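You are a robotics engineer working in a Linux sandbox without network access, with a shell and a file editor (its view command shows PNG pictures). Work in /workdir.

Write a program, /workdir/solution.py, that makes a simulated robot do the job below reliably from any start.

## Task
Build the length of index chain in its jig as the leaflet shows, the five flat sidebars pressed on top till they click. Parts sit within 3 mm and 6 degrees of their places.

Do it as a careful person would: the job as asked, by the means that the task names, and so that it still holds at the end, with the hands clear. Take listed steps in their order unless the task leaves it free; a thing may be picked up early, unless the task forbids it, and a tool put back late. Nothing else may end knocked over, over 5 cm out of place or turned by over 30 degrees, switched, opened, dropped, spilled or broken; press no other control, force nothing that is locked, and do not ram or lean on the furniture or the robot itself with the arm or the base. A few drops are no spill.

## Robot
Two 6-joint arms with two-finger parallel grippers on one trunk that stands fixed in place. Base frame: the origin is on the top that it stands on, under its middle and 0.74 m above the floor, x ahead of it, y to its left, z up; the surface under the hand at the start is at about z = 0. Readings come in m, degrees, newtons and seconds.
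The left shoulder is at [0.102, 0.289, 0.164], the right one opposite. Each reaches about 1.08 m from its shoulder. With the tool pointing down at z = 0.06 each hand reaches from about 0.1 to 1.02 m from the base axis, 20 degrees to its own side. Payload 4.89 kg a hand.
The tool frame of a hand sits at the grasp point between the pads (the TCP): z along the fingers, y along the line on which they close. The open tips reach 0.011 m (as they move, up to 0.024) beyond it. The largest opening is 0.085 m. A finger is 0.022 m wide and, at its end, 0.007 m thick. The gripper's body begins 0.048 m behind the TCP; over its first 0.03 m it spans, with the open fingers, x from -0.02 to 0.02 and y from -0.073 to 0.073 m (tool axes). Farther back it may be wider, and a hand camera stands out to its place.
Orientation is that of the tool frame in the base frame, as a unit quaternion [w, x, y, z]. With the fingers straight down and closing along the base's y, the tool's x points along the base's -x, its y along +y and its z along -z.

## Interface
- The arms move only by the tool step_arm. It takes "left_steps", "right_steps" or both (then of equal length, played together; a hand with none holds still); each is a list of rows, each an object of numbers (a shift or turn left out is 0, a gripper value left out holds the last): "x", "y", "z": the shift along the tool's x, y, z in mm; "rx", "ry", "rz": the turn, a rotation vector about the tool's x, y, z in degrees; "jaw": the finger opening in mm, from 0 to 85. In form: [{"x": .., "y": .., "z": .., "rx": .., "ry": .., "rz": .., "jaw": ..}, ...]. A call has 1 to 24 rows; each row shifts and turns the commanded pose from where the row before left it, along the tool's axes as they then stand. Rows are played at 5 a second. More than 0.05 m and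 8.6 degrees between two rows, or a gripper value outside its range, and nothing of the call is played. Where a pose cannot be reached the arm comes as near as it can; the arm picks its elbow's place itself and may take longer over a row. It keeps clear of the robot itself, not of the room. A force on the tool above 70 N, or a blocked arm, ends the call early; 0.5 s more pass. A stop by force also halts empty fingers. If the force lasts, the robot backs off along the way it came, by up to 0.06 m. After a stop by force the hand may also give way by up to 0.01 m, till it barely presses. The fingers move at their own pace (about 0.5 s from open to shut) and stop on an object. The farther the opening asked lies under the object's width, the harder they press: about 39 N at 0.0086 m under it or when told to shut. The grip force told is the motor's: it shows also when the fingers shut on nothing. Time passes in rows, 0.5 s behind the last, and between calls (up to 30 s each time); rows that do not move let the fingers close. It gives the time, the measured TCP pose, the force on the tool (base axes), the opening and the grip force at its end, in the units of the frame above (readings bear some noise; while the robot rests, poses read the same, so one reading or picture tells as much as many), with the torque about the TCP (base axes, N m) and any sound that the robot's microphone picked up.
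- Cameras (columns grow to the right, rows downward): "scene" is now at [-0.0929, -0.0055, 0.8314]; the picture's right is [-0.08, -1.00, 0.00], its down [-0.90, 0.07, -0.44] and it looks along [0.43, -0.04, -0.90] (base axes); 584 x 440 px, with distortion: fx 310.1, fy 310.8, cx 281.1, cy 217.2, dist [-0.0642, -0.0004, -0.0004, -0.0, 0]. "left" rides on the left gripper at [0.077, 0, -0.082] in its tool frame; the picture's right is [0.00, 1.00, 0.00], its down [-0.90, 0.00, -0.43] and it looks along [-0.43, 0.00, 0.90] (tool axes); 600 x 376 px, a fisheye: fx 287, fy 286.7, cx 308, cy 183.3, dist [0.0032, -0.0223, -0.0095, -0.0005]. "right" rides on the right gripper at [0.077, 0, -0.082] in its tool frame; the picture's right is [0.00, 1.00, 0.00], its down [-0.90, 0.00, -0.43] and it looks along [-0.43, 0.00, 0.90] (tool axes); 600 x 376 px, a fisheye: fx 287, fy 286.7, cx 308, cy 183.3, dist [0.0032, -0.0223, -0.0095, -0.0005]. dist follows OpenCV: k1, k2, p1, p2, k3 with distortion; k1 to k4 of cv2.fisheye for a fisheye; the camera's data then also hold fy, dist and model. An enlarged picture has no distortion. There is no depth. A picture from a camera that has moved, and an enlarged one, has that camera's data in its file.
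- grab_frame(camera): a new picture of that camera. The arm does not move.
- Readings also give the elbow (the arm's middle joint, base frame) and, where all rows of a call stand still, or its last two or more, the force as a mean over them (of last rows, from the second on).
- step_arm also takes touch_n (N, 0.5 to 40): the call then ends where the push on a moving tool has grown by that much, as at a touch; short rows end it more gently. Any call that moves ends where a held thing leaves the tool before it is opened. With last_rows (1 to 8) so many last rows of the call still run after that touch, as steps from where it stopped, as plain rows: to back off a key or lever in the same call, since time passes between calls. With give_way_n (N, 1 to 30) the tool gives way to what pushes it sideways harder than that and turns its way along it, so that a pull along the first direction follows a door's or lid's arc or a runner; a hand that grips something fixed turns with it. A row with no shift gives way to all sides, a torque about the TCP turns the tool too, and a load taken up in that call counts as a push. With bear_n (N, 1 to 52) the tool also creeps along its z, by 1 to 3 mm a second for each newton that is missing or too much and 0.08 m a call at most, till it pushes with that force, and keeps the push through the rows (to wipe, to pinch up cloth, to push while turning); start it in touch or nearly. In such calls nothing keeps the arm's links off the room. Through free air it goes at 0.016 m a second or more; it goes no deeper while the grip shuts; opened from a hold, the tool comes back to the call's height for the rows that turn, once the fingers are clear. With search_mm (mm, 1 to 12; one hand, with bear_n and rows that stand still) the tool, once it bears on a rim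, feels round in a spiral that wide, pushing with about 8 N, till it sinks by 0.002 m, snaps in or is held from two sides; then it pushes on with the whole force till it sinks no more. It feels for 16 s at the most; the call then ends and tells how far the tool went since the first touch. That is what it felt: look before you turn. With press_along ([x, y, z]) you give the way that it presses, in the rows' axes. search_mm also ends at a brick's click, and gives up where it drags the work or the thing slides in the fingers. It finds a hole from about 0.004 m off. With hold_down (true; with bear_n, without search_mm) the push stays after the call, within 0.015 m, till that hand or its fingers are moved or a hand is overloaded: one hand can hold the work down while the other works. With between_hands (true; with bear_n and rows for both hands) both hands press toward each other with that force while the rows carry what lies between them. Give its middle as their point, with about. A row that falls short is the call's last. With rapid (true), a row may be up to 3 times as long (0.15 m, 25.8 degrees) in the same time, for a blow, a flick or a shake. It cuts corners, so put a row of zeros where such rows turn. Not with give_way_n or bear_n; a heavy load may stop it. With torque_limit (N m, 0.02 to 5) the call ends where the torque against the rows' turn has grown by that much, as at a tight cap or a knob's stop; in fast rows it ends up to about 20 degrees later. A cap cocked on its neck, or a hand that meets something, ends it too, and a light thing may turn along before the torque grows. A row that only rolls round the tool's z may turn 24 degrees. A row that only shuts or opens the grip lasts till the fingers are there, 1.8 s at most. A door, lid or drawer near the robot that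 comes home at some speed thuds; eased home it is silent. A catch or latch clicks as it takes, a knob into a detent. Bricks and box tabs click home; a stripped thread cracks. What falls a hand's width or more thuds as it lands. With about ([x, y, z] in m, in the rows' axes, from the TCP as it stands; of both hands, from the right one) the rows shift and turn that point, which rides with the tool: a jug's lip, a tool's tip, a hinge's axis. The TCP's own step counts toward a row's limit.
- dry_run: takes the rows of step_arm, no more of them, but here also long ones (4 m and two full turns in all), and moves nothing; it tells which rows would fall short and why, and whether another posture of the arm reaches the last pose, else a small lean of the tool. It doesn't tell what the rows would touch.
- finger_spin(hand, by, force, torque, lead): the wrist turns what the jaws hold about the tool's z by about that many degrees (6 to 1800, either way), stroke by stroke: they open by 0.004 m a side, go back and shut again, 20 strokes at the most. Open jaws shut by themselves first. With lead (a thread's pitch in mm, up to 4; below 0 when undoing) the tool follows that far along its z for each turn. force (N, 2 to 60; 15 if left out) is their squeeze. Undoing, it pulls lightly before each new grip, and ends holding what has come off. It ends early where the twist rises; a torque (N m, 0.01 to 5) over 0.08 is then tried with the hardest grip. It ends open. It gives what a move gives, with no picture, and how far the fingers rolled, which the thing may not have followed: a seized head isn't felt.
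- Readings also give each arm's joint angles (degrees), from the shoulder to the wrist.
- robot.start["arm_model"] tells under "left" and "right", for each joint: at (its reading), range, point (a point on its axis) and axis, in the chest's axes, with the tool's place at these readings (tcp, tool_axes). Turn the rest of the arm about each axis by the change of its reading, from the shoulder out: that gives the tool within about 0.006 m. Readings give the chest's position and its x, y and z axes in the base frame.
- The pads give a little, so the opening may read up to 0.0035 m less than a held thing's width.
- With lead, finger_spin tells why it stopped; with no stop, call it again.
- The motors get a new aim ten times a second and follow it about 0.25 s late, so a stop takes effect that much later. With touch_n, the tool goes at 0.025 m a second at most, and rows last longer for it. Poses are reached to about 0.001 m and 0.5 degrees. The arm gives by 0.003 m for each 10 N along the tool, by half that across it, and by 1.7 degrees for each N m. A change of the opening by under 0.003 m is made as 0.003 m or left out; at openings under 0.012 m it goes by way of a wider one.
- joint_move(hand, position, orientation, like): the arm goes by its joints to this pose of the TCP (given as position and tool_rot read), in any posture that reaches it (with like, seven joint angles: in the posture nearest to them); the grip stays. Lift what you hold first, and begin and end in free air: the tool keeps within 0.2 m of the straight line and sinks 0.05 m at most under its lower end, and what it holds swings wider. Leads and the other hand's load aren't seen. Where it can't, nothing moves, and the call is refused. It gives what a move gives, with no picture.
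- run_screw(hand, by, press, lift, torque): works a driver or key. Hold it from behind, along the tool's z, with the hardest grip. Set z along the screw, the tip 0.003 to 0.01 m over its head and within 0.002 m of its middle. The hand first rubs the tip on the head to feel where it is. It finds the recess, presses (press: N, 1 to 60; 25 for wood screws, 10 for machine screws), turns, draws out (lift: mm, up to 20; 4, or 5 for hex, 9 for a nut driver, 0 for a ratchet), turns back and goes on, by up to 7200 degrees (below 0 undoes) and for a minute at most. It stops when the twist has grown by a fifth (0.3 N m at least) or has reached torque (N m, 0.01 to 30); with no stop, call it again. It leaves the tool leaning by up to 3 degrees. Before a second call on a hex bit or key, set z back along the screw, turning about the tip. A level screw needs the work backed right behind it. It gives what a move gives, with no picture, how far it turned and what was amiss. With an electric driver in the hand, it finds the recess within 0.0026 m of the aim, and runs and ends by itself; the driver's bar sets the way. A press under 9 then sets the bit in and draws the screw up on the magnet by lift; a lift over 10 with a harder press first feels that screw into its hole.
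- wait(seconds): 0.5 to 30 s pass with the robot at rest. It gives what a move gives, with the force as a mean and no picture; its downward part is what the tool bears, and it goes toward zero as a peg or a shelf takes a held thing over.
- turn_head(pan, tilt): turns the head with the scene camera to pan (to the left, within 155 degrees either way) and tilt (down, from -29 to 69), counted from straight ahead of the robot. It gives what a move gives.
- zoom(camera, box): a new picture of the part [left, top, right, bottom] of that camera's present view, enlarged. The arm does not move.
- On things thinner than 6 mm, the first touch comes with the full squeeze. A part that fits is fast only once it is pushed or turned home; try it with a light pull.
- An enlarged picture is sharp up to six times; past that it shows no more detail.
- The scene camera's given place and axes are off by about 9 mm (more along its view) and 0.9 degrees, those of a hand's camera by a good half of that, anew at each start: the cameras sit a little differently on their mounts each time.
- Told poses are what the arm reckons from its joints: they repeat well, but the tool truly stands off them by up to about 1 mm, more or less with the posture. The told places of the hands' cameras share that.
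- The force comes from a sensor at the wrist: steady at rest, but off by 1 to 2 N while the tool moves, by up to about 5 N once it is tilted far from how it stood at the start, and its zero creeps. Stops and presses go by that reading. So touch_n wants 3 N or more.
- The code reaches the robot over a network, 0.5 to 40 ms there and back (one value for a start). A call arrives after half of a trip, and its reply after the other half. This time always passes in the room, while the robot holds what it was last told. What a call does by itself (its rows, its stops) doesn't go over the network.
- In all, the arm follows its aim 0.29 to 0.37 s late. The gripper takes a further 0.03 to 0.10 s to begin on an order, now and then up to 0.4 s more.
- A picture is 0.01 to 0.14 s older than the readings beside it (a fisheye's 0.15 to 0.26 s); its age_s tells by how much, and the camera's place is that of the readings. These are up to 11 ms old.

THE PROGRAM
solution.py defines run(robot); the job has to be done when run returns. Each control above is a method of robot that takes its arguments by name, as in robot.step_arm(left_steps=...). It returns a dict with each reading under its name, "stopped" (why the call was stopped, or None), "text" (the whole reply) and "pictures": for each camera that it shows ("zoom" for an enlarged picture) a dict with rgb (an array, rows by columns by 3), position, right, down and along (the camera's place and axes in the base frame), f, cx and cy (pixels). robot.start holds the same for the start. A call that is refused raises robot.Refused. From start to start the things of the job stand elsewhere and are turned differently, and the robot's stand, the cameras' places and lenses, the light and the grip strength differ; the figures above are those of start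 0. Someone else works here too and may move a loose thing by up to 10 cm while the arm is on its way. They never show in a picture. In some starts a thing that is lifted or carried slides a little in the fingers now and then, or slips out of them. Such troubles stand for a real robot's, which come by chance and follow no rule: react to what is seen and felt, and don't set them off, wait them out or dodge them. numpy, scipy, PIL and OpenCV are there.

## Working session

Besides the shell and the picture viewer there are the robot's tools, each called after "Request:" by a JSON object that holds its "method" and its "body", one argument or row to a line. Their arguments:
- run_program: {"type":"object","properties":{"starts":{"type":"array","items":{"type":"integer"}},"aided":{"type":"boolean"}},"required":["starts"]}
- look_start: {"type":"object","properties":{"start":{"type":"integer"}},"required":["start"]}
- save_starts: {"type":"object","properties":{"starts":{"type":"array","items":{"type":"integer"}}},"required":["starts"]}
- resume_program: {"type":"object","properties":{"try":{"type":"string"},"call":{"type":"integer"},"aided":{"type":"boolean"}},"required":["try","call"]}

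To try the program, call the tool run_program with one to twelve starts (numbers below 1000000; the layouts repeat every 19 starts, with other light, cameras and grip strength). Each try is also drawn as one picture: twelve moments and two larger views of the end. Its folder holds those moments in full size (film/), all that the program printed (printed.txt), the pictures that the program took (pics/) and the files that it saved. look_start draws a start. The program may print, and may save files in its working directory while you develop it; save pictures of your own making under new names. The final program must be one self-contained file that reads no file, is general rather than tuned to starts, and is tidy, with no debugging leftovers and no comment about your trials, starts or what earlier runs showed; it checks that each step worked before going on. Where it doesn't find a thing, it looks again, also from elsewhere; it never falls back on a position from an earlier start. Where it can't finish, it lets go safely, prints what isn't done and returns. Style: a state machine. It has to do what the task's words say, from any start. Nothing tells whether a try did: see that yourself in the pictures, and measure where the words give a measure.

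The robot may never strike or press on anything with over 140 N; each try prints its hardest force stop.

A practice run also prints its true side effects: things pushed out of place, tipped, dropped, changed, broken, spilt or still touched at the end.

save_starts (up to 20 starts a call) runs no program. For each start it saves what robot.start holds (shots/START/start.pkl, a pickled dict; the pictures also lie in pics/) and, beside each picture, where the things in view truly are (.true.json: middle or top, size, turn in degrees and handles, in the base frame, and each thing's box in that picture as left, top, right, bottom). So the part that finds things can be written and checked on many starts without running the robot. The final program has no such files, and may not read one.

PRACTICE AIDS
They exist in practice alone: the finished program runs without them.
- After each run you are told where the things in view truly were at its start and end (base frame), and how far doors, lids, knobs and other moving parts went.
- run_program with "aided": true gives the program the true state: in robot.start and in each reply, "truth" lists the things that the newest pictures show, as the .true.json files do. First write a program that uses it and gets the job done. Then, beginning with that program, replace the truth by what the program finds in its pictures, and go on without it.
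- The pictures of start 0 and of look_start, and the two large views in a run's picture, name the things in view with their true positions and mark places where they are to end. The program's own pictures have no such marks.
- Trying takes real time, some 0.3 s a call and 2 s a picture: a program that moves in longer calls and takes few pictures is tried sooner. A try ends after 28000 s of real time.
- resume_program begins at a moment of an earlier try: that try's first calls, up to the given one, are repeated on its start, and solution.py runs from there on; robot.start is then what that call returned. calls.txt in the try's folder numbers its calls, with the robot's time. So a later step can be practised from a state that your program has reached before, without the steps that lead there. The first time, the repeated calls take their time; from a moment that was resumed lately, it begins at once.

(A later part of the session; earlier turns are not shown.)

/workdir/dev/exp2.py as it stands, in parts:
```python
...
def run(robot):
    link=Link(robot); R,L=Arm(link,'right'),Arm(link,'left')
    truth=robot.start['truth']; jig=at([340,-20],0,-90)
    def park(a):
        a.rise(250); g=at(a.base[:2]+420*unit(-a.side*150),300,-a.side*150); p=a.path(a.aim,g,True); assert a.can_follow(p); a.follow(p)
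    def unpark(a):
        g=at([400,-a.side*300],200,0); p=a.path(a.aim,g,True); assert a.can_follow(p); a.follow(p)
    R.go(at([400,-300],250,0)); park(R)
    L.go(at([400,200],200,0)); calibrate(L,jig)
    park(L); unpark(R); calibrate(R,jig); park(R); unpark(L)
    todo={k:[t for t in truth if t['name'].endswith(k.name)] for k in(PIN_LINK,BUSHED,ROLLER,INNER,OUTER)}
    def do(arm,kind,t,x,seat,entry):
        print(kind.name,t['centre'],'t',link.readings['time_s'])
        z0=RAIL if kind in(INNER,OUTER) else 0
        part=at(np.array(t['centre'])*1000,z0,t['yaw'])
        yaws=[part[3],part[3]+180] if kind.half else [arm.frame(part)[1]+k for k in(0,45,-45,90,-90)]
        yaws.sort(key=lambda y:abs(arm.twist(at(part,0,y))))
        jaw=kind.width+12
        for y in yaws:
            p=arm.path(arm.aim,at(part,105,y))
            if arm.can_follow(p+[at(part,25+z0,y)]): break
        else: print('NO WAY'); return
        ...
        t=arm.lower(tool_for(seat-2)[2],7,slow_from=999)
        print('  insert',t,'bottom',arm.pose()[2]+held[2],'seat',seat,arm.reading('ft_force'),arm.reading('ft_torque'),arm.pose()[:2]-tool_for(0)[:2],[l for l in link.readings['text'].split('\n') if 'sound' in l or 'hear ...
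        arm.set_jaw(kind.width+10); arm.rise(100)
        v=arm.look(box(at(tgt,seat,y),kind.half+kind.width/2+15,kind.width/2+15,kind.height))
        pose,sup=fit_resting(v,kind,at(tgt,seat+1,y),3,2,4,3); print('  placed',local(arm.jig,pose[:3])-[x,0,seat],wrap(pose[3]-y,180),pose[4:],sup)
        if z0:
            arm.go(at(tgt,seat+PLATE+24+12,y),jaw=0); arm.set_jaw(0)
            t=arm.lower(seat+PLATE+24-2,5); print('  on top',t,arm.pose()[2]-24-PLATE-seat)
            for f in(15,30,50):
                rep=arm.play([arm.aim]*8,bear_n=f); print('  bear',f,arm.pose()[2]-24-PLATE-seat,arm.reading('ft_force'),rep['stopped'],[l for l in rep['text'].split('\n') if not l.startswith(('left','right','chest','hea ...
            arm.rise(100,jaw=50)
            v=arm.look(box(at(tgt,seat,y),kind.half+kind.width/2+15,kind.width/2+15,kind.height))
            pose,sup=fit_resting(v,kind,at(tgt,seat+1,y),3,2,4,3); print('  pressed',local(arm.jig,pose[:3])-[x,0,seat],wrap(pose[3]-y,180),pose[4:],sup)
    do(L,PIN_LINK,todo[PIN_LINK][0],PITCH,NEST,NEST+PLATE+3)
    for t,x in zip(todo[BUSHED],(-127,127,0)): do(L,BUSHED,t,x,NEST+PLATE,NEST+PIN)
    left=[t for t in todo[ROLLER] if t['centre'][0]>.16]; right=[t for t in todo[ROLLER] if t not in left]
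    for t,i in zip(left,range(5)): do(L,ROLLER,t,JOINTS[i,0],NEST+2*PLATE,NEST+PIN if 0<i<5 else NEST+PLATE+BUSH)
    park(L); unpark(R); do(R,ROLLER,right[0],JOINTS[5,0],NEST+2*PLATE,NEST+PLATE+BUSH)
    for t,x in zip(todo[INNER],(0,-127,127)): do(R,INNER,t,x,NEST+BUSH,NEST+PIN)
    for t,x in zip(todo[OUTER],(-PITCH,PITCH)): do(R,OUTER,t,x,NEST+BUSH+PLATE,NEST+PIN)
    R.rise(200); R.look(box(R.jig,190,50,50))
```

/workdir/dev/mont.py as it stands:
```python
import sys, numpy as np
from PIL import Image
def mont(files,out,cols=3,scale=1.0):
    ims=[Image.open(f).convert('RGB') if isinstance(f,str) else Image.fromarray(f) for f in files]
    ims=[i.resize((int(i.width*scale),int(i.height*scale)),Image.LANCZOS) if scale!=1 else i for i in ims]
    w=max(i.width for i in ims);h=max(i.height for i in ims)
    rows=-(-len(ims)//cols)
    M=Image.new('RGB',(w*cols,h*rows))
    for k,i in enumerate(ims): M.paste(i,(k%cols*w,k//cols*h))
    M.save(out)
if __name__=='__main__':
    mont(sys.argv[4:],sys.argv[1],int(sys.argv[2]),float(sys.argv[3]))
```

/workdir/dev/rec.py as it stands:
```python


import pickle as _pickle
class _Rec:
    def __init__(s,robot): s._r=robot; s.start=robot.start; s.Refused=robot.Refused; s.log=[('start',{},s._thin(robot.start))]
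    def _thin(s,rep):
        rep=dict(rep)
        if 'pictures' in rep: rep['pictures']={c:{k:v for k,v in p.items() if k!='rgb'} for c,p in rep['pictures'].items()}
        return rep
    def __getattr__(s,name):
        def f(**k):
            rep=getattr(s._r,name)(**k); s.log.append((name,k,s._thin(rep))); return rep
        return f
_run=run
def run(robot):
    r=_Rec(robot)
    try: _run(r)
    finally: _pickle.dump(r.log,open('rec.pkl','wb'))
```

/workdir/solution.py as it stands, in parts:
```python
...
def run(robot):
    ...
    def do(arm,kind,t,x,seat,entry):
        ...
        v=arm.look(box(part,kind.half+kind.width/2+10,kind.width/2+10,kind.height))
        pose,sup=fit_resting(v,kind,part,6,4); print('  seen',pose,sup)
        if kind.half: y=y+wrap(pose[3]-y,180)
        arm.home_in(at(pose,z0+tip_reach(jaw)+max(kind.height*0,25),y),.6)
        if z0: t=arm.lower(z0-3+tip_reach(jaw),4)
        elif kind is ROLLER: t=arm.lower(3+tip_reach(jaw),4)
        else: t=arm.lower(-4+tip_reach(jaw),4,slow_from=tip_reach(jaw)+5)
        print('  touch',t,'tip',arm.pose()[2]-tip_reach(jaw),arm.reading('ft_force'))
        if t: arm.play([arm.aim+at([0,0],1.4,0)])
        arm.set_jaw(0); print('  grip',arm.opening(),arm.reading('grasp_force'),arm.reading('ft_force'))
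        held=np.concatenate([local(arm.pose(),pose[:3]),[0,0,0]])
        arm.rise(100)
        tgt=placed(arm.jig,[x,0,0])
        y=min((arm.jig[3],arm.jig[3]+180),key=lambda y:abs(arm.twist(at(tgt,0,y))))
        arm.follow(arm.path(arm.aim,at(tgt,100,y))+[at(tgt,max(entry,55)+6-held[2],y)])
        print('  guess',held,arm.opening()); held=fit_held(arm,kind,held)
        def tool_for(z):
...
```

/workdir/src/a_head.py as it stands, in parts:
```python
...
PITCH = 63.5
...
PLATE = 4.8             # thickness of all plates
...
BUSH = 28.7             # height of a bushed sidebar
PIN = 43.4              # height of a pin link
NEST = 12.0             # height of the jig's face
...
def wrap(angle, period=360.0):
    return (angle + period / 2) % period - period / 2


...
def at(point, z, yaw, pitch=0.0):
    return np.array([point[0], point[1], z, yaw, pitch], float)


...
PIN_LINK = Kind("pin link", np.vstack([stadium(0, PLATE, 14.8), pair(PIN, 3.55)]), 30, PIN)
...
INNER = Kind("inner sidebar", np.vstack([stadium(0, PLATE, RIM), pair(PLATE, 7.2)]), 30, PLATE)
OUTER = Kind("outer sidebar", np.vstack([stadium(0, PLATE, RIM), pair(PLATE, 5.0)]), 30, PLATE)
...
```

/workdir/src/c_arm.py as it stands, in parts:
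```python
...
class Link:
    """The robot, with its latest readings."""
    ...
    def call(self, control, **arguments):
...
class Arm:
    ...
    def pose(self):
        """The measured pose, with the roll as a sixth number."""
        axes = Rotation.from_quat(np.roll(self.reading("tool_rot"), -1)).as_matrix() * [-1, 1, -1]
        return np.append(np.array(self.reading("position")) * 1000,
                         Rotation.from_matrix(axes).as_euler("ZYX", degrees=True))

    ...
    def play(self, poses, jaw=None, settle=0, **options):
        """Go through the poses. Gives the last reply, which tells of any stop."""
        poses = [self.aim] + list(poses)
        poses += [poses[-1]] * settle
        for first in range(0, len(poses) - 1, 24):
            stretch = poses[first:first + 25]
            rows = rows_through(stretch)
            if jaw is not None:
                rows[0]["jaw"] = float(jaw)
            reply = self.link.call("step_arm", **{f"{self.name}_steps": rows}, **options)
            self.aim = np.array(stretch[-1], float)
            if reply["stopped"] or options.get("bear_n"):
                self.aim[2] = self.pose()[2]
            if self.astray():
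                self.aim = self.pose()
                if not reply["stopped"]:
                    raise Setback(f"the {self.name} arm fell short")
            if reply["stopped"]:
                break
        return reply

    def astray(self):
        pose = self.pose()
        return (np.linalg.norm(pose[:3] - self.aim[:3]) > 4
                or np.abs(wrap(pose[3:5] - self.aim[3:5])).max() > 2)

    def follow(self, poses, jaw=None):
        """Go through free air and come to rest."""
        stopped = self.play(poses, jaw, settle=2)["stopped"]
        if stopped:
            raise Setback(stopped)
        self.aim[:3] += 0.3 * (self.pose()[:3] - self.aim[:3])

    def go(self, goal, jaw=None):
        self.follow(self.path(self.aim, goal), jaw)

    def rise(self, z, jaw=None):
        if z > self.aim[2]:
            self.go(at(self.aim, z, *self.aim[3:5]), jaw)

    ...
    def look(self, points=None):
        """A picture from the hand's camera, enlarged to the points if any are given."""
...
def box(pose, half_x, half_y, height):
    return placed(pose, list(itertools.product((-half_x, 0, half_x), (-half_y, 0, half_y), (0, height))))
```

```bash
cd /workdir; grep -n "^cal" runs/008_start0/printed.txt; sed -n 200,210p runs/008_start0/calls.txt; python3 - <<'E'
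s=open('dev/exp2.py').read()
s=s.replace("    link=Link(robot); R,L=Arm(link,'right'),Arm(link,'left')\n    truth=robot.start['truth']",
"""    import pickle
    s0=pickle.load(open('/workdir/shots/0/start.pkl','rb')); now=robot.start; robot.start=s0
    link=Link(robot); R,L=Arm(link,'right'),Arm(link,'left'); link.call('wait',seconds=0.5); R.aim=R.pose(); L.aim=L.pose()
    truth=TRUTH""")
a=s.index("    R.go(at([400,-300],250,0)); park(R)")
b=s.index("    todo={")
import re
cal=[l for l in open('runs/008_start0/printed.txt') if l.startswith('cal')]
t=''
for l in cal:
    n=l.split()[1]; arrs=re.findall(r'\[([^\]]*)\]',l)
    A=n[0].upper()
    t+=f"    {A}.mount={A}.mount+np.array({[float(x) for x in arrs[0].split()]}); {A}.jig=np.array({[float(x) for x in arrs[1].split()]})\n"
s=s[:a]+t+s[b:]
a=s.index("    do(L,PIN_LINK")
s=s[:a]+'''    park(R); unpark(L)
    for t,x in zip(todo[INNER],(0,-127,127)): do(L,INNER,t,x,NEST+BUSH,NEST+PIN)
    for t,x in zip(todo[OUTER],(-PITCH,PITCH)): do(L,OUTER,t,x,NEST+BUSH+PLATE,NEST+PIN)
    L.rise(200); L.look(box(L.jig,190,50,50))
'''
s=s.replace("'time','text','pictures'","'time','text','pictures','truth'").replace("for f in(15,30,50):","for f in(10,20,30,40,50):")
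s=s.replace("arm.rise(100,jaw=50)","link.call('step_arm',**{arm.name+'_steps':[{'z':-15},{'z':-15},{},{}]}); arm.aim[2]=arm.pose()[2]; arm.rise(100,jaw=50)")
import json
s=f"TRUTH={json.load(open('shots/0/pics/000_scene.true.json'))['things']}\n"+s
open('dev/exp3.py','w').write(s)
E
cat src/a_head.py src/b_view.py src/c_arm.py dev/exp3.py dev/rec.py > solution.py; python3 - <<'E'
s=open('/workdir/solution.py').read()
import pickle
s0=pickle.load(open('/workdir/shots/0/start.pkl','rb'))
print(type(s0), list(s0.keys()))
E
```

```text
4:cal left [-0.26  1.24 -6.39  0.37  0.05 -0.02] [339.56 -20.05   0.   -89.99   0.  ] [np.float64(1.0), np.float64(0.9780701754385965), np.float64(1.0)]
8:cal right [ 0.82 -1.96  1.11 -0.46 -0.01 -0.26] [340.31 -20.6    0.   -89.98   0.  ] [np.float64(1.0), np.float64(0.9734513274336283), np.float64(1.0)]
200 352.3 s step_arm
201 353.4 s step_arm
202 354.5 s step_arm
203 355.6 s step_arm
204 358.0 s step_arm
205 359.1 s step_arm
206 360.4 s step_arm
207 360.4 s zoom
208 360.7 s dry_run
209 360.8 s dry_run
210 360.8 s dry_run
<class 'dict'> ['stopped', 'text', 'time_s', 'left_position', 'left_tool_rot', 'left_ft_force', 'left_ft_torque', 'left_opening', 'left_grasp_force', 'left_joint angles', 'left_elbow', 'right_position', 'right_tool_rot', 'right_ft_force', 'right_ft_torque', 'right_opening', 'right_grasp_force', 'right_joint angles', 'right_elbow', 'chest position', 'chest axes', 'head pan, tilt', 'pictures', 'arm_model']
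```

Request:
{"method": "resume_program", "body": {
  "try": "008_start0",
  "call": 207,
  "aided": true
}}

```text
start 0: the program crashed; ended at 369 s after 4 calls; force stops 0; side effects: none; picture: runs/009_start0/film.png
truly, at the start (base frame, m): pin link middle [0.518, 0.361, 0.022], turned 5.0 degrees; bushed sidebar middle [0.332, 0.269, 0.014], turned 116.0 degrees; chain roller middle [0.148, 0.292, 0.009], turned 134.0 degrees; chain roller middle [0.473, 0.433, 0.009], turned -155.0 degrees; bushed sidebar middle [0.466, 0.023, 0.014], turned -10.0 degrees; chain roller middle [0.434, 0.268, 0.009], turned 88.0 degrees; chain roller middle [0.197, 0.061, 0.009], turned 153.0 degrees; bushed sidebar middle [0.158, -0.189, 0.014], turned 83.0 degrees; chain roller middle [0.446, 0.154, 0.009], turned -82.0 degrees; chain roller middle [0.523, 0.241, 0.009], turned 73.0 degrees; inner sidebar middle [0.165, -0.354, 0.016], turned -96.0 degrees; inner sidebar middle [0.225, -0.36, 0.016], turned -96.0 degrees; inner sidebar middle [0.284, -0.366, 0.016], turned -96.0 degrees; outer sidebar middle [0.344, -0.372, 0.016], turned -96.0 degrees; outer sidebar middle [0.404, -0.378, 0.016], turned -96.0 degrees; chain leaflet middle [0.647, -0.017, 0.133], turned -91.0 degrees
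truly, at the end (base frame, m): pin link middle [0.34, -0.084, 0.034], turned -90.0 degrees; bushed sidebar middle [0.34, 0.107, 0.031], turned 90.0 degrees; chain roller middle [0.34, -0.179, 0.031], turned 150.0 degrees; chain roller middle [0.34, 0.139, 0.031], turned 20.0 degrees; bushed sidebar middle [0.34, -0.147, 0.031], turned -90.0 degrees; chain roller middle [0.34, 0.075, 0.031], turned 0.0 degrees; chain roller middle [0.34, 0.011, 0.031], turned 121.0 degrees; bushed sidebar middle [0.34, -0.02, 0.031], turned 90.0 degrees; chain roller middle [0.34, -0.052, 0.031], turned -149.0 degrees; chain roller middle [0.34, -0.115, 0.031], turned -12.0 degrees; inner sidebar middle [0.165, -0.354, 0.016], turned -96.0 degrees; inner sidebar middle [0.225, -0.36, 0.016], turned -96.0 degrees; inner sidebar middle [0.284, -0.366, 0.016], turned -96.0 degrees; outer sidebar middle [0.344, -0.372, 0.016], turned -96.0 degrees; outer sidebar middle [0.404, -0.378, 0.016], turned -96.0 degrees
Traceback (most recent call last):
  File "solution.py", line 554, in run
    try: _run(r)
         ~~~~^^^
  File "solution.py", line 534, in run
    park(R); unpark(L)
    ~~~~^^^
  File "solution.py", line 484, in park
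    a.rise(250); g=at(a.base[:2]+420*unit(-a.side*150),300,-a.side*150); p=a.path(a.aim,g,True); assert a.can_follow(p); a.follow(p)
                                                                                                                         ~~~~~~~~^^^
  File "solution.py", line 392, in follow
    stopped = self.play(poses, jaw, settle=2)["stopped"]
              ~~~~~~~~~^^^^^^^^^^^^^^^^^^^^^^
  File "solution.py", line 380, in play
    raise Setback(f"the {self.name} arm fell short")
<run_path>.Setback: the right arm fell short
```

```bash
cd /workdir; python3 - <<'E'
import pickle,numpy as np
log=pickle.load(open('runs/009_start0/rec.pkl','rb'))
for i,(n,k,r) in list(enumerate(log))[-14:]:
    rows=k.get('right_steps',[])
    print(i,n,{a:b for a,b in k.items() if 'steps' not in a},len(rows),np.round(np.sum([[q.get(c,0) for c in 'xyz'] for q in rows],0),1) if rows else '',r.get('time_s'),r.get('right_position'),r.get('right_tool_rot'),r.get('right_joint angles'),r.get('stopped'),r.get('heard'))
print(log[-1][2]['text'])
print(log[-2][2]['text'])
E
```

```text
0 start {} 0  360.4 [0.3402, -0.1797, 0.1005] [0.002, 0.709, -0.705, 0.002] [19.6, -8.6, 0.0, 136.6, 127.8, 90.4, -70.7] None None
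1 wait {'seconds': 0.5} 0  361.4 [0.3403, -0.1796, 0.1005] [0.002, 0.709, -0.705, 0.002] [19.6, -8.6, 0.0, 136.6, 127.8, 90.4, -70.7] None None
2 step_arm {} 6 [   0.8    0.  -149.5] 363.4 [0.3397, -0.1796, 0.2496] [0.002, 0.709, -0.705, 0.002] [19.6, -19.3, 0.0, 120.0, 100.6, 90.4, -70.6] None None
3 dry_run {} 17 [  622.9 -1108.8   -47.8] None None None None None None
4 step_arm {} 24 [ 501.4 -781.5  -34.7] 368.9 [-0.0066, -0.819, 0.2856] [0.001, 0.68, 0.733, 0.002] [-118.9, -14.6, 0.0, 111.5, 96.7, 89.8, -33.2] None None
time_s: 368.9
left_position: [-0.3027, 0.63, 0.2995]
left_tool_rot: [0.0, 0.966, -0.259, 0.0]
left_ft_force: [-0.1, 0.6, -0.2]
left_ft_torque: [-0.08, 0.0, 0.0]
left_opening: 0.0496
left_grasp_force: 0.1
left_joint angles: [-168.6, -12.6, 0.0, 108.1, 95.5, 90.0, -18.6]
left_elbow: [0.1518, 0.4081, 0.579]
right_position: [-0.0066, -0.819, 0.2856]
right_tool_rot: [0.001, 0.68, 0.733, 0.002]
right_ft_force: [0.2, 0.4, 0.1]
right_ft_torque: [-0.04, 0.02, 0.01]
right_opening: 0.0503
right_grasp_force: 0.0
right_joint angles: [-118.9, -14.6, 0.0, 111.5, 96.7, 89.8, -33.2]
right_elbow: [0.1181, -0.33, 0.575]
right joints allow a turn about the tool's z of: [200.0, -140.0]
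chest position: [-0.0, 0.0002, 0.1642]
chest axes: [[1.0, -0.0001, 0.0], [0.0001, 1.0, 0.0], [0.0, 0.0, 1.0]]
head pan, tilt: [-4.6, 64.2]
every row is in reach
```

```bash
cd /workdir; python3 - <<'E'
s=open('src/c_arm.py').read()
s=s.replace("            if self.astray():","            if self.astray(1 if first + 25 >= len(poses) else 6):")
s=s.replace('''    def astray(self):
        pose = self.pose()
        return (np.linalg.norm(pose[:3] - self.aim[:3]) > 4
                or np.abs(wrap(pose[3:5] - self.aim[3:5])).max() > 2)''','''    def astray(self, slack):
        pose = self.pose()
        return (np.linalg.norm(pose[:3] - self.aim[:3]) > 4 * slack
                or np.abs(wrap(pose[3:5] - self.aim[3:5])).max() > 2 * slack)''')
open('src/c_arm.py','w').write(s)
E
cat src/a_head.py src/b_view.py src/c_arm.py dev/exp3.py dev/rec.py > solution.py
```

```text
(no output)
```

Request:
{"method": "resume_program", "body": {
  "try": "008_start0",
  "call": 207,
  "aided": true
}}

```text
start 0: the program crashed; ended at 374 s after 5 calls; force stops 0; side effects: none; picture: runs/010_start0/film.png
truly, at the start (base frame, m): pin link middle [0.518, 0.361, 0.022], turned 5.0 degrees; bushed sidebar middle [0.332, 0.269, 0.014], turned 116.0 degrees; chain roller middle [0.148, 0.292, 0.009], turned 134.0 degrees; chain roller middle [0.473, 0.433, 0.009], turned -155.0 degrees; bushed sidebar middle [0.466, 0.023, 0.014], turned -10.0 degrees; chain roller middle [0.434, 0.268, 0.009], turned 88.0 degrees; chain roller middle [0.197, 0.061, 0.009], turned 153.0 degrees; bushed sidebar middle [0.158, -0.189, 0.014], turned 83.0 degrees; chain roller middle [0.446, 0.154, 0.009], turned -82.0 degrees; chain roller middle [0.523, 0.241, 0.009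], turned 73.0 degrees; inner sidebar middle [0.165, -0.354, 0.016], turned -96.0 degrees; inner sidebar middle [0.225, -0.36, 0.016], turned -96.0 degrees; inner sidebar middle [0.284, -0.366, 0.016], turned -96.0 degrees; outer sidebar middle [0.344, -0.372, 0.016], turned -96.0 degrees; outer sidebar middle [0.404, -0.378, 0.016], turned -96.0 degrees; chain leaflet middle [0.647, -0.017, 0.133], turned -91.0 degrees
truly, at the end (base frame, m): pin link middle [0.34, -0.084, 0.034], turned -90.0 degrees; bushed sidebar middle [0.34, 0.107, 0.031], turned 90.0 degrees; chain roller middle [0.34, -0.179, 0.031], turned 150.0 degrees; chain roller middle [0.34, 0.139, 0.031], turned 20.0 degrees; bushed sidebar middle [0.34, -0.147, 0.031], turned -90.0 degrees; chain roller middle [0.34, 0.075, 0.031], turned 0.0 degrees; chain roller middle [0.34, 0.011, 0.031], turned 121.0 degrees; bushed sidebar middle [0.34, -0.02, 0.031], turned 90.0 degrees; chain roller middle [0.34, -0.052, 0.031], turned -149.0 degrees; chain roller middle [0.34, -0.115, 0.031], turned -12.0 degrees; inner sidebar middle [0.165, -0.354, 0.016], turned -96.0 degrees; inner sidebar middle [0.225, -0.36, 0.016], turned -96.0 degrees; inner sidebar middle [0.284, -0.366, 0.016], turned -96.0 degrees; outer sidebar middle [0.344, -0.372, 0.016], turned -96.0 degrees; outer sidebar middle [0.404, -0.378, 0.016], turned -96.0 degrees
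Traceback (most recent call last):
  File "solution.py", line 554, in run
    try: _run(r)
         ~~~~^^^
  File "solution.py", line 534, in run
    park(R); unpark(L)
    ~~~~^^^
  File "solution.py", line 484, in park
    a.rise(250); g=at(a.base[:2]+420*unit(-a.side*150),300,-a.side*150); p=a.path(a.aim,g,True); assert a.can_follow(p); a.follow(p)
                                                                                                                         ~~~~~~~~^^^
  File "solution.py", line 392, in follow
    stopped = self.play(poses, jaw, settle=2)["stopped"]
              ~~~~~~~~~^^^^^^^^^^^^^^^^^^^^^^
  File "solution.py", line 380, in play
    raise Setback(f"the {self.name} arm fell short")
<run_path>.Setback: the right arm fell short
```

```bash
cd /workdir; python3 - <<'E'
import pickle,numpy as np,sys
exec(open('src/a_head.py').read()+open('src/b_view.py').read()+open('src/c_arm.py').read())
log=pickle.load(open('runs/010_start0/rec.pkl','rb'))
def pose(r,n): 
    axes = Rotation.from_quat(np.roll(r[n+'_tool_rot'], -1)).as_matrix() * [-1, 1, -1]
    return np.array(r[n+'_position'])*1000,axes*[-1,1,-1]
p,A=pose(log[1][2],'right')
for i,(n,k,r) in list(enumerate(log))[2:]:
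    if n!='step_arm': continue
    for q in k['right_steps']:
        p=p+A@[q['x'],q['y'],q['z']]; A=A@Rotation.from_rotvec([q['rx'],q['ry'],q['rz']],degrees=True).as_matrix()
    pm,Am=pose(r,'right')
    print(i,len(k['right_steps']),p.round(1),pm,Rotation.from_matrix(A.T@Am).as_rotvec(degrees=True).round(2),r['stopped'],r['right_joint angles'])
E
```

```text
2 6 [ 340.5 -179.8  250. ] [ 339.9 -179.8  249.7] [-0. -0. -0.] None [19.6, -19.2, 0.0, 120.0, 100.6, 90.4, -70.7]
4 24 [  -2.4 -821.3  286.6] [  -5.6 -818.5  285.1] [0.15 0.24 0.41] None [-118.6, -14.6, 0.0, 111.6, 96.8, 90.2, -32.7]
5 11 [-303.6 -629.8  300.1] [-306.5 -624.5  298.2] [-0.03  0.11  0.45] None [-169.5, -12.5, 0.0, 108.1, 95.5, 90.0, -19.1]
```

```bash
cd /workdir; python3 - <<'E'
s=open('src/c_arm.py').read()
s=s.replace("            if self.astray(1 if first + 25 >= len(poses) else 6):","            if self.astray(1 + np.linalg.norm(self.aim[:3] - poses[0][:3]) / 200):")
s=s.replace("        self.aim[:3] += 0.3 * (self.pose()[:3] - self.aim[:3])","""        error = self.pose() - np.append(self.aim, 0)[:6]
        self.aim = self.pose() - np.append(np.clip(0.7 * error[:3], -0.7, 0.7), 0.85 * wrap(error[3:]))""")
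open('src/c_arm.py','w').write(s)
s=open('dev/exp3.py').read()
s=s.replace("arm.aim+at([0,0],1.4,0)","arm.aim[:5]+at([0,0],1.4,0)")
open('dev/exp3.py','w').write(s)
E
cat src/a_head.py src/b_view.py src/c_arm.py dev/exp3.py dev/rec.py > solution.py
```

```text
(no output)
```

Request:
{"method": "resume_program", "body": {
  "try": "008_start0",
  "call": 207,
  "aided": true
}}

```text
start 0: the program ran to its end; ended at 550 s after 120 calls; force stops 0; side effects: none; picture: runs/011_start0/film.png
truly, at the start (base frame, m): pin link middle [0.518, 0.361, 0.022], turned 5.0 degrees; bushed sidebar middle [0.332, 0.269, 0.014], turned 116.0 degrees; chain roller middle [0.148, 0.292, 0.009], turned 134.0 degrees; chain roller middle [0.473, 0.433, 0.009], turned -155.0 degrees; bushed sidebar middle [0.466, 0.023, 0.014], turned -10.0 degrees; chain roller middle [0.434, 0.268, 0.009], turned 88.0 degrees; chain roller middle [0.197, 0.061, 0.009], turned 153.0 degrees; bushed sidebar middle [0.158, -0.189, 0.014], turned 83.0 degrees; chain roller middle [0.446, 0.154, 0.009], turned -82.0 degrees; chain roller middle [0.523, 0.241, 0.009], turned 73.0 degrees; inner sidebar middle [0.165, -0.354, 0.016], turned -96.0 degrees; inner sidebar middle [0.225, -0.36, 0.016], turned -96.0 degrees; inner sidebar middle [0.284, -0.366, 0.016], turned -96.0 degrees; outer sidebar middle [0.344, -0.372, 0.016], turned -96.0 degrees; outer sidebar middle [0.404, -0.378, 0.016], turned -96.0 degrees; chain leaflet middle [0.647, -0.017, 0.133], turned -91.0 degrees
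truly, at the end (base frame, m): pin link middle [0.341, -0.084, 0.034], turned -90.0 degrees; bushed sidebar middle [0.34, 0.107, 0.031], turned 91.0 degrees; chain roller middle [0.34, -0.179, 0.031], turned 150.0 degrees; chain roller middle [0.34, 0.139, 0.031], turned 21.0 degrees; bushed sidebar middle [0.34, -0.147, 0.031], turned -91.0 degrees; chain roller middle [0.341, 0.074, 0.031], turned 0.0 degrees; chain roller middle [0.34, 0.011, 0.031], turned 125.0 degrees; bushed sidebar middle [0.34, -0.021, 0.031], turned 90.0 degrees; chain roller middle [0.341, -0.052, 0.031], turned -152.0 degrees; chain roller middle [0.341, -0.115, 0.031], turned -12.0 degrees; inner sidebar middle [0.165, -0.354, 0.016], turned -96.0 degrees; inner sidebar middle [0.34, 0.107, 0.043], turned -90.0 degrees; inner sidebar middle [0.34, -0.147, 0.043], turned -91.0 degrees; outer sidebar middle [0.341, 0.043, 0.048], turned -90.0 degrees; outer sidebar middle [0.341, -0.084, 0.048], turned -90.0 degrees; drive link middle [0.326, 0.043, 0.034], turned -90.0 degrees
e [] {'stopped': None}
  bear 30 -0.4000000000000057 [-6.0, 7.5, 30.4] None ['heard: snap'] {'stopped': None, 'heard': 'snap'}
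  bear 40 -0.4000000000000057 [-7.5, 9.8, 39.5] None [] {'stopped': None}
  bear 50 -0.5 [-9.1, 12.4, 49.0] None [] {'stopped': None}
  pressed [0.12 0.58 0.71] -0.1798197869430851 [0.26 0.02] 0.9919354838709677
outer sidebar [0.344, -0.372, 0.016] t 465.2
  seen [ 343.87 -372.41   14.42  -95.81    0.      0.  ] 0.9758064516129032
  touch False tip 11.229311315443802 [-0.4, 0.4, 0.2]
  grip 29.9 39.4 [-0.6, 0.6, -0.1]
  guess [  0.02   0.1  -18.78   0.     0.     0.  ] 29.9
  held [ -0.07  -0.05 -18.89  -0.06   0.14   0.15] support 0.7983870967741935
  hover err [-0.    0.47  0.21  0.01  0.31]
  insert True bottom 47.605494666963594 seat 45.5 [-1.3, 0.4, 0.9] [-0.11, -0.17, 0.0] [ 0.3  -0.53] []
  placed [0.63 0.1  1.86] 0.03572109674419721 [0.03 0.57] 0.8467741935483871
  on top True 1.4000000000000057
  bear 10 1.2000000000000028 [-1.9, 1.6, 8.6] None [] {'stopped': None}
  bear 20 1.0000000000000142 [-1.9, 3.2, 20.6] None [] {'stopped': None}
  bear 30 -0.09999999999999432 [-3.6, 5.1, 28.9] None ['heard: snap'] {'stopped': None, 'heard': 'snap'}
  bear 40 -0.20000000000000284 [-5.6, 6.7, 39.5] None [] {'stopped': None}
  bear 50 -0.20000000000000284 [-8.2, 8.5, 49.7] None [] {'stopped': None}
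  pressed [0.95 0.88 0.77] 0.03245381798750202 [0.05 0.48] 0.782258064516129
outer sidebar [0.404, -0.378, 0.016] t 508.1
  seen [ 403.21 -378.32   14.43  -95.81    0.      0.  ] 0.967741935483871
  touch False tip 10.429311315443798 [-0.8, 0.5, 0.3]
  grip 29.9 38.5 [-1.4, 0.8, 0.7]
  guess [  0.5    0.49 -18.07   0.     0.     0.  ] 29.9
  held [  0.92  -0.07 -20.56   0.16  -4.04   0.06] support 0.5403225806451613
  hover err [-0.34 -0.02 -0.28  0.07 -0.07]
  insert False bottom 46.53866961938543 seat 45.5 [-0.2, 0.2, 5.4] [-0.26, -0.1, 0.01] [ 0.36 -0.32] []
  placed [0.26 0.21 1.86] -0.0649509127961494 [0.01 0.22] 0.8306451612903226
  on top True 1.2999999999999972
  bear 10 1.0000000000000142 [-2.1, 0.3, 11.5] None [] {'stopped': None}
  bear 20 0.9000000000000057 [-1.7, 1.0, 18.7] None [] {'stopped': None}
  bear 30 1.4210854715202004e-14 [-3.5, 3.4, 28.8] None ['heard: snap'] {'stopped': None, 'heard': 'snap'}
  bear 40 -0.09999999999999432 [-5.5, 5.8, 38.5] None [] {'stopped': None}
  bear 50 -0.20000000000000284 [-7.4, 8.8, 50.2] None [] {'stopped': None}
  pressed [0.77 0.86 0.81] 0.0167394374908838 [0.19 0.39] 0.8467741935483871
```

```bash
cd /workdir; head -50 runs/011_start0/printed.txt | cut -c1-200; python3 - <<'E'
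import pickle,numpy as np
log=pickle.load(open('runs/011_start0/rec.pkl','rb'))
for i,(n,k,r) in enumerate(log):
    if n=='dry_run' and 'short' in r['text']: print(i,r['text'][:400])
E
ls runs/011_start0/pics/*.png | wc -l; python3 dev/mont.py tmp/m.png 5 0.5 $(ls runs/011_start0/pics/*zoom.png | tail -17)
```

```text
inner sidebar [0.165, -0.354, 0.016] t 379.4
NO WAY
inner sidebar [0.225, -0.36, 0.016] t 379.4
  seen [ 224.17 -359.84   14.89  -95.8     0.      0.  ] 1.0
  touch False tip 10.629311315443793 [0.0, 0.2, -0.1]
  grip 29.9 38.2 [-0.6, 0.1, 0.8]
  guess [  0.16   0.   -17.81   0.     0.     0.  ] 29.9
  held [  0.23  -0.06 -18.14  -0.05   0.02   0.  ] support 0.8870967741935484
  hover err [ 0.    0.12 -0.64 -0.22  0.1 ]
  insert True bottom 42.45592338845245 seat 40.7 [-0.1, 0.2, 0.8] [-0.09, -0.05, 0.0] [ 0.4  -0.18] []
  placed [-0.    0.52  1.73] -0.19538527668895256 [0.11 0.18] 0.9516129032258065
  on top True 1.0999999999999943
  bear 10 1.0 [-2.8, 1.7, 9.0] None [] {'stopped': None}
  bear 20 0.7999999999999972 [-4.8, 2.8, 19.6] None [] {'stopped': None}
  bear 30 -0.4000000000000057 [-7.0, 4.6, 29.0] None ['heard: snap'] {'stopped': None, 'heard': 'snap'}
  bear 40 -0.4000000000000057 [-10.2, 6.9, 42.1] None [] {'stopped': None}
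  bear 50 -0.5 [-11.8, 7.6, 50.0] None [] {'stopped': None}
  pressed [0.07 0.55 0.65] 0.06561274182296017 [0.1  0.02] 0.9516129032258065
inner sidebar [0.284, -0.366, 0.016] t 421.4
  seen [ 283.75 -366.12   14.36  -95.81    0.      0.  ] 1.0
  touch False tip 11.029311315443799 [-0.6, 0.2, 0.4]
  grip 29.9 38.7 [-0.6, 0.4, 0.1]
  guess [  0.28  -0.52 -18.64   0.     0.     0.  ] 29.9
  held [ -0.07  -0.08 -18.57   0.12  -0.08   0.09] support 0.9032258064516129
  hover err [ 0.44 -0.66 -0.47 -0.05  0.08]
  insert True bottom 42.4312598865001 seat 40.7 [-0.4, 0.3, 1.1] [-0.02, -0.01, -0.01] [-0.16 -0.16] []
  placed [0.18 0.39 1.75] -0.06559563936373536 [0.19 0.18] 0.9919354838709677
  on top True 1.0
  bear 10 0.9000000000000057 [-2.1, 2.9, 9.9] None [] {'stopped': None}
  bear 20 0.7000000000000028 [-1.7, 5.2, 20.9] None [] {'stopped': None}
  bear 30 -0.4000000000000057 [-6.0, 7.5, 30.4] None ['heard: snap'] {'stopped': None, 'heard': 'snap'}
  bear 40 -0.4000000000000057 [-7.5, 9.8, 39.5] None [] {'stopped': None}
  bear 50 -0.5 [-9.1, 12.4, 49.0] None [] {'stopped': None}
  pressed [0.12 0.58 0.71] -0.1798197869430851 [0.26 0.02] 0.9919354838709677
outer sidebar [0.344, -0.372, 0.016] t 465.2
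  seen [ 343.87 -372.41   14.42  -95.81    0.      0.  ] 0.9758064516129032
  touch False tip 11.229311315443802 [-0.4, 0.4, 0.2]
  grip 29.9 39.4 [-0.6, 0.6, -0.1]
  guess [  0.02   0.1  -18.78   0.     0.     0.  ] 29.9
  held [ -0.07  -0.05 -18.89  -0.06   0.14   0.15] support 0.7983870967741935
  hover err [-0.    0.47  0.21  0.01  0.31]
  insert True bottom 47.605494666963594 seat 45.5 [-1.3, 0.4, 0.9] [-0.11, -0.17, 0.0] [ 0.3  -0.53] []
  placed [0.63 0.1  1.86] 0.03572109674419721 [0.03 0.57] 0.8467741935483871
  on top True 1.4000000000000057
  bear 10 1.2000000000000028 [-1.9, 1.6, 8.6] None [] {'stopped': None}
  bear 20 1.0000000000000142 [-1.9, 3.2, 20.6] None [] {'stopped': None}
  bear 30 -0.09999999999999432 [-3.6, 5.1, 28.9] None ['heard: snap'] {'stopped': None, 'heard': 'snap'}
  bear 40 -0.20000000000000284 [-5.6, 6.7, 39.5] None [] {'stopped': None}
  bear 50 -0.20000000000000284 [-8.2, 8.5, 49.7] None [] {'stopped': None}
  pressed [0.95 0.88 0.77] 0.03245381798750202 [0.05 0.48] 0.782258064516129
9 left hand would fall short: row 17, 18 (row 17: the arm would meet the other arm; short by 0.004 m and 0.0 degrees; no clear posture reaches the last pose from here)
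10 left hand would fall short: row 17, 18 (row 17: the arm would meet the other arm; short by 0.013 m and 2.0 degrees; no clear posture reaches the last pose from here)
18
```

View /workdir/tmp/m.png

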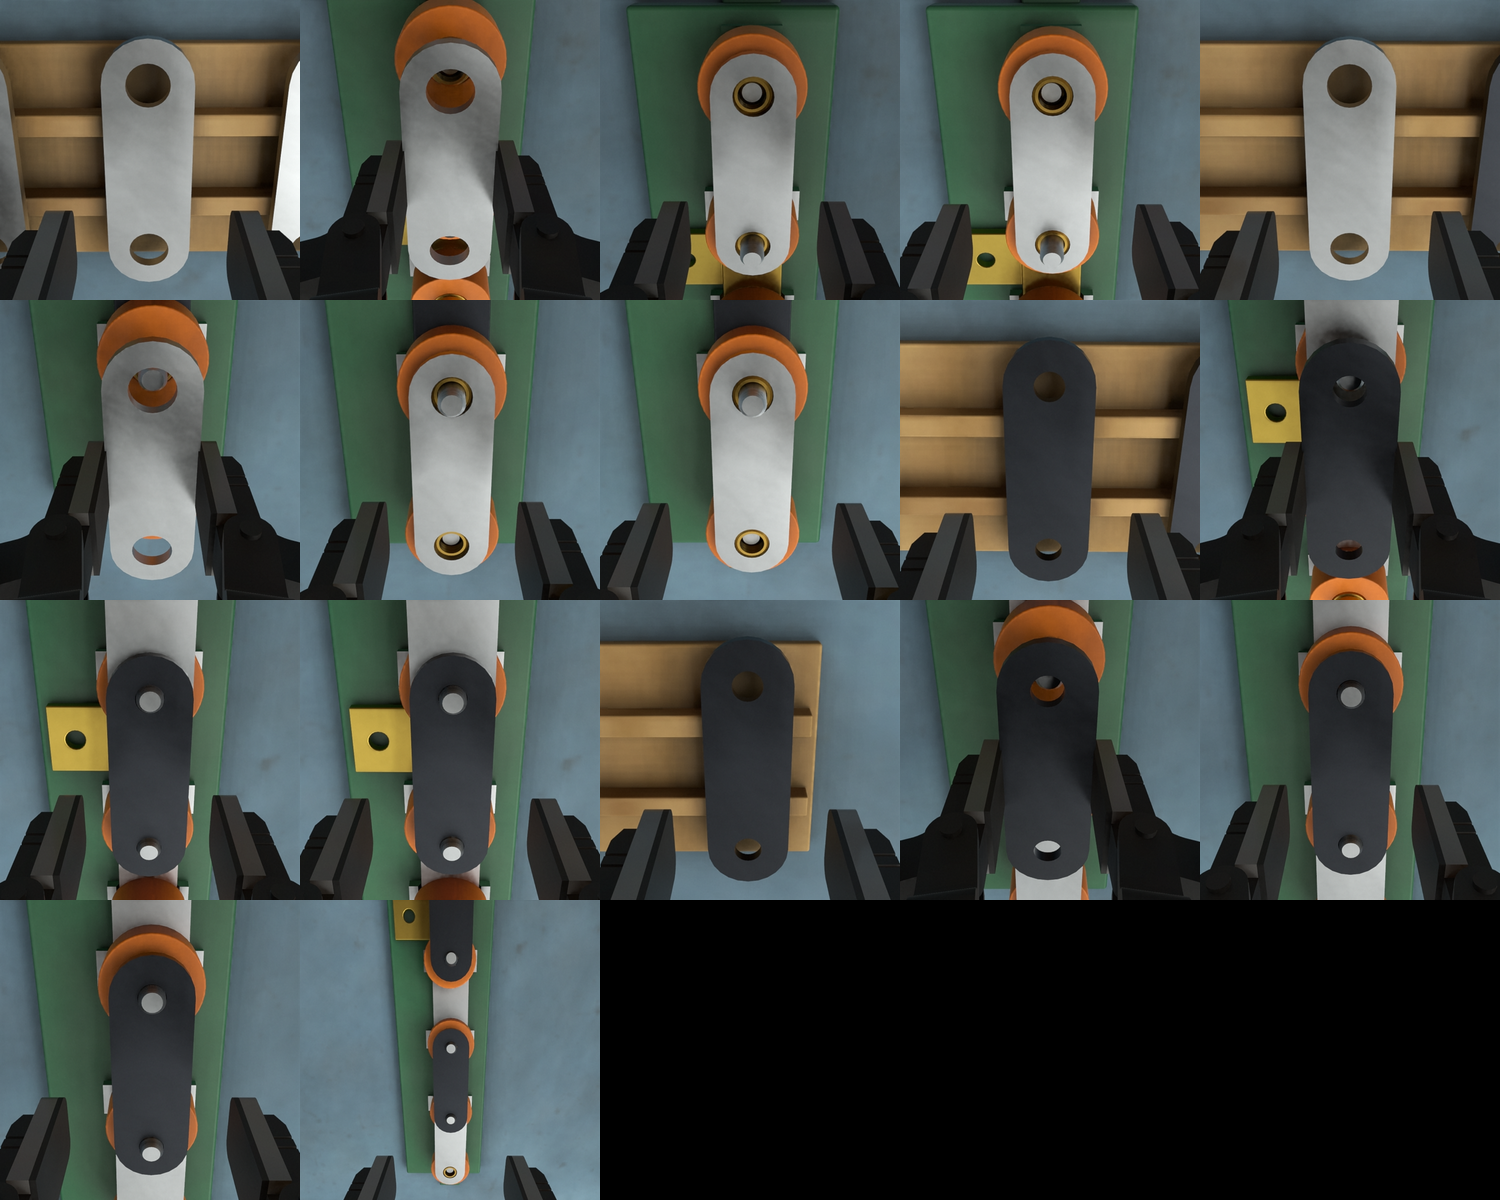

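```bash
cd /workdir; python3 - <<'E'
import json,numpy as np
allp={}
for s in range(19):
    seen={}
    for c in ['scene','left','right']:
        for t in json.load(open(f'shots/{s}/pics/000_{c}.true.json'))['things']:
            seen[(t['name'],tuple(t['centre']))]=t
    r=sorted([t for t in seen.values() if t['name'] in('inner sidebar','outer sidebar')],key=lambda t:t['centre'][0])
    print(s,' '.join(f"{t['name'][0]}({t['centre'][0]*1000:.0f},{t['centre'][1]*1000:.0f}) r{np.hypot(t['centre'][0]*1000-60,t['centre'][1]*1000+420):.0f}" for t in r), r[0]['yaw'] if r else '', 'L',[round(np.hypot(t['centre'][0]*1000-60,t['centre'][1]*1000-420)) for t in r], len(seen))
import pickle
for s in (0,1,2,3): 
    d=pickle.load(open(f'shots/{s}/start.pkl','rb')); print(d['chest position'],d['arm_model']['right']['point'][:2],d['left_position'],d['right_position'],d['head pan, tilt'])
print(d['arm_model']['right'])
E
```

```text
0 i(165,-354) r124 i(225,-360) r176 i(284,-366) r230 o(344,-372) r288 o(404,-378) r347 -96.0 L [781, 797, 817, 841, 869] 16
1 i(354,-425) r294 i(411,-441) r352 i(469,-458) r411 o(526,-475) r469 o(584,-492) r529 -106.0 L [895, 930, 969, 1009, 1052] 16
2 i(303,-395) r244 i(362,-400) r303 i(422,-406) r362 o(482,-411) r422 o(542,-416) r482 -95.0 L [850, 874, 902, 932, 965] 16
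3 i(274,-411) r214 i(334,-414) r274 i(394,-417) r334 o(453,-421) r393 o(513,-424) r453 -93.0 L [858, 878, 901, 928, 958] 16
4 i(328,-380) r271 i(387,-371) r331 i(446,-362) r390 o(506,-353) r451 o(565,-344) r511 -81.0 L [844, 856, 872, 892, 916] 16
5 i(359,-508) r312 i(413,-483) r359 i(468,-458) r410 o(522,-432) r462 o(577,-407) r517 -65.0 L [975, 970, 968, 969, 975] 16
6 i(409,-296) r370 i(465,-318) r418 i(521,-339) r468 o(577,-361) r520 o(633,-383) r574 -111.0 L [797, 842, 888, 937, 986] 16
7 i(340,-412) r280 i(395,-389) r336 i(450,-365) r394 o(505,-342) r452 o(560,-318) r510 -67.0 L [878, 876, 877, 882, 891] 16
8 i(201,-444) r143 i(261,-448) r203 i(320,-453) r262 o(380,-457) r322 o(440,-462) r382 -94.0 L [875, 891, 911, 934, 960] 16
9 i(395,-433) r335 i(455,-438) r395 i(514,-443) r455 o(574,-448) r515 o(634,-453) r575 -95.0 L [916, 945, 975, 1009, 1045] 16
10 i(229,-310) r202 i(287,-328) r245 i(344,-345) r294 o(401,-363) r346 o(459,-381) r401 -107.0 L [749, 782, 816, 854, 895] 16
11 i(226,-520) r194 i(283,-501) r237 i(341,-483) r288 o(398,-465) r341 o(455,-447) r396 -72.0 L [955, 948, 946, 947, 953] 16
12 i(324,-435) r264 i(384,-443) r325 i(443,-452) r384 o(503,-460) r445 o(562,-468) r504 -98.0 L [895, 922, 952, 985, 1020] 16
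13 i(274,-420) r214 i(332,-438) r273 i(389,-455) r331 o(446,-473) r390 o(504,-491) r450 -107.0 L [867, 900, 935, 973, 1013] 16
14 i(176,-299) r168 i(234,-314) r204 i(292,-329) r249 o(351,-343) r301 o(409,-358) r354 -104.0 L [728, 754, 784, 817, 853] 16
15 i(225,-420) r165 i(285,-413) r225 i(344,-406) r284 o(404,-399) r345 o(464,-393) r405 -83.0 L [856, 863, 873, 888, 908] 16
16 i(224,-437) r165 i(283,-430) r223 i(343,-422) r283 o(402,-415) r342 o(462,-407) r402 -83.0 L [873, 879, 888, 902, 920] 16
17 i(257,-265) r251 i(314,-284) r288 i(371,-302) r333 o(428,-321) r381 o(485,-340) r432 -108.0 L [713, 748, 786, 827, 871] 16
18 i(80,-203) r218 i(139,-191) r242 i(198,-178) r279 o(256,-166) r321 o(315,-153) r369 -78.0 L [623, 616, 614, 618, 627] 16
[-0.0, 0.0002, 0.1642] [[0.06, -0.42, 0.0], [-0.0132, -0.303, 0.0]] [0.5578, 0.4381, 0.2612] [0.4751, -0.0024, 0.279] [-4.6, 64.2]
[0.0001, 0.0002, 0.1639] [[0.06, -0.42, 0.0], [0.0074, -0.2924, 0.0]] [0.5122, 0.3399, 0.2813] [0.5566, -0.0701, 0.2514] [-0.4, 65.1]
[-0.0, 0.0001, 0.1641] [[0.06, -0.42, 0.0], [0.0282, -0.2857, 0.0]] [0.5171, 0.2181, 0.3498] [0.535, -0.1697, 0.3482] [-0.4, 66.2]
[-0.0, 0.0001, 0.1639] [[0.06, -0.42, 0.0], [0.0309, -0.2851, 0.0]] [0.6835, 0.3889, 0.2727] [0.5308, -0.1812, 0.3594] [0.8, 66.2]
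{'at': [12.17, 2.56, 0.0, 85.56, 88.08, 89.97, 12.18], 'range': [[-170.0, 170.0], [-95.0, 112.0], [0.0, 0.0], [2.0, 164.0], [-66.0, 273.0], [-170.0, 170.0], [-175.0, 175.0]], 'point': [[0.06, -0.42, 0.0], [0.0309, -0.2851, 0.0], [0.0309, -0.2851, 0.0], [0.077, -0.4092, 0.4246], [0.46, -0.3266, 0.4375], [0.4333, -0.2024, 0.4375], [0.531, -0.1813, 0.3375]], 'axis': [[0.0, 0.0, 1.0], [-0.2108, 0.9775, 0.0], [0.0, 0.0, 0.0], [-0.2108, 0.9775, 0.0], [0.2108, -0.9775, 0.0], [-0.9775, -0.2108, 0.0005], [-0.0006, 0.0003, -1.0]], 'slides': [False, False, False, False, False, False, False], 'tcp': [0.5309, -0.1813, 0.1954], 'tool_axes': [[-1.0, 0.0001, 0.0006], [0.0001, 1.0, 0.0003], [-0.0006, 0.0003, -1.0]]}
```

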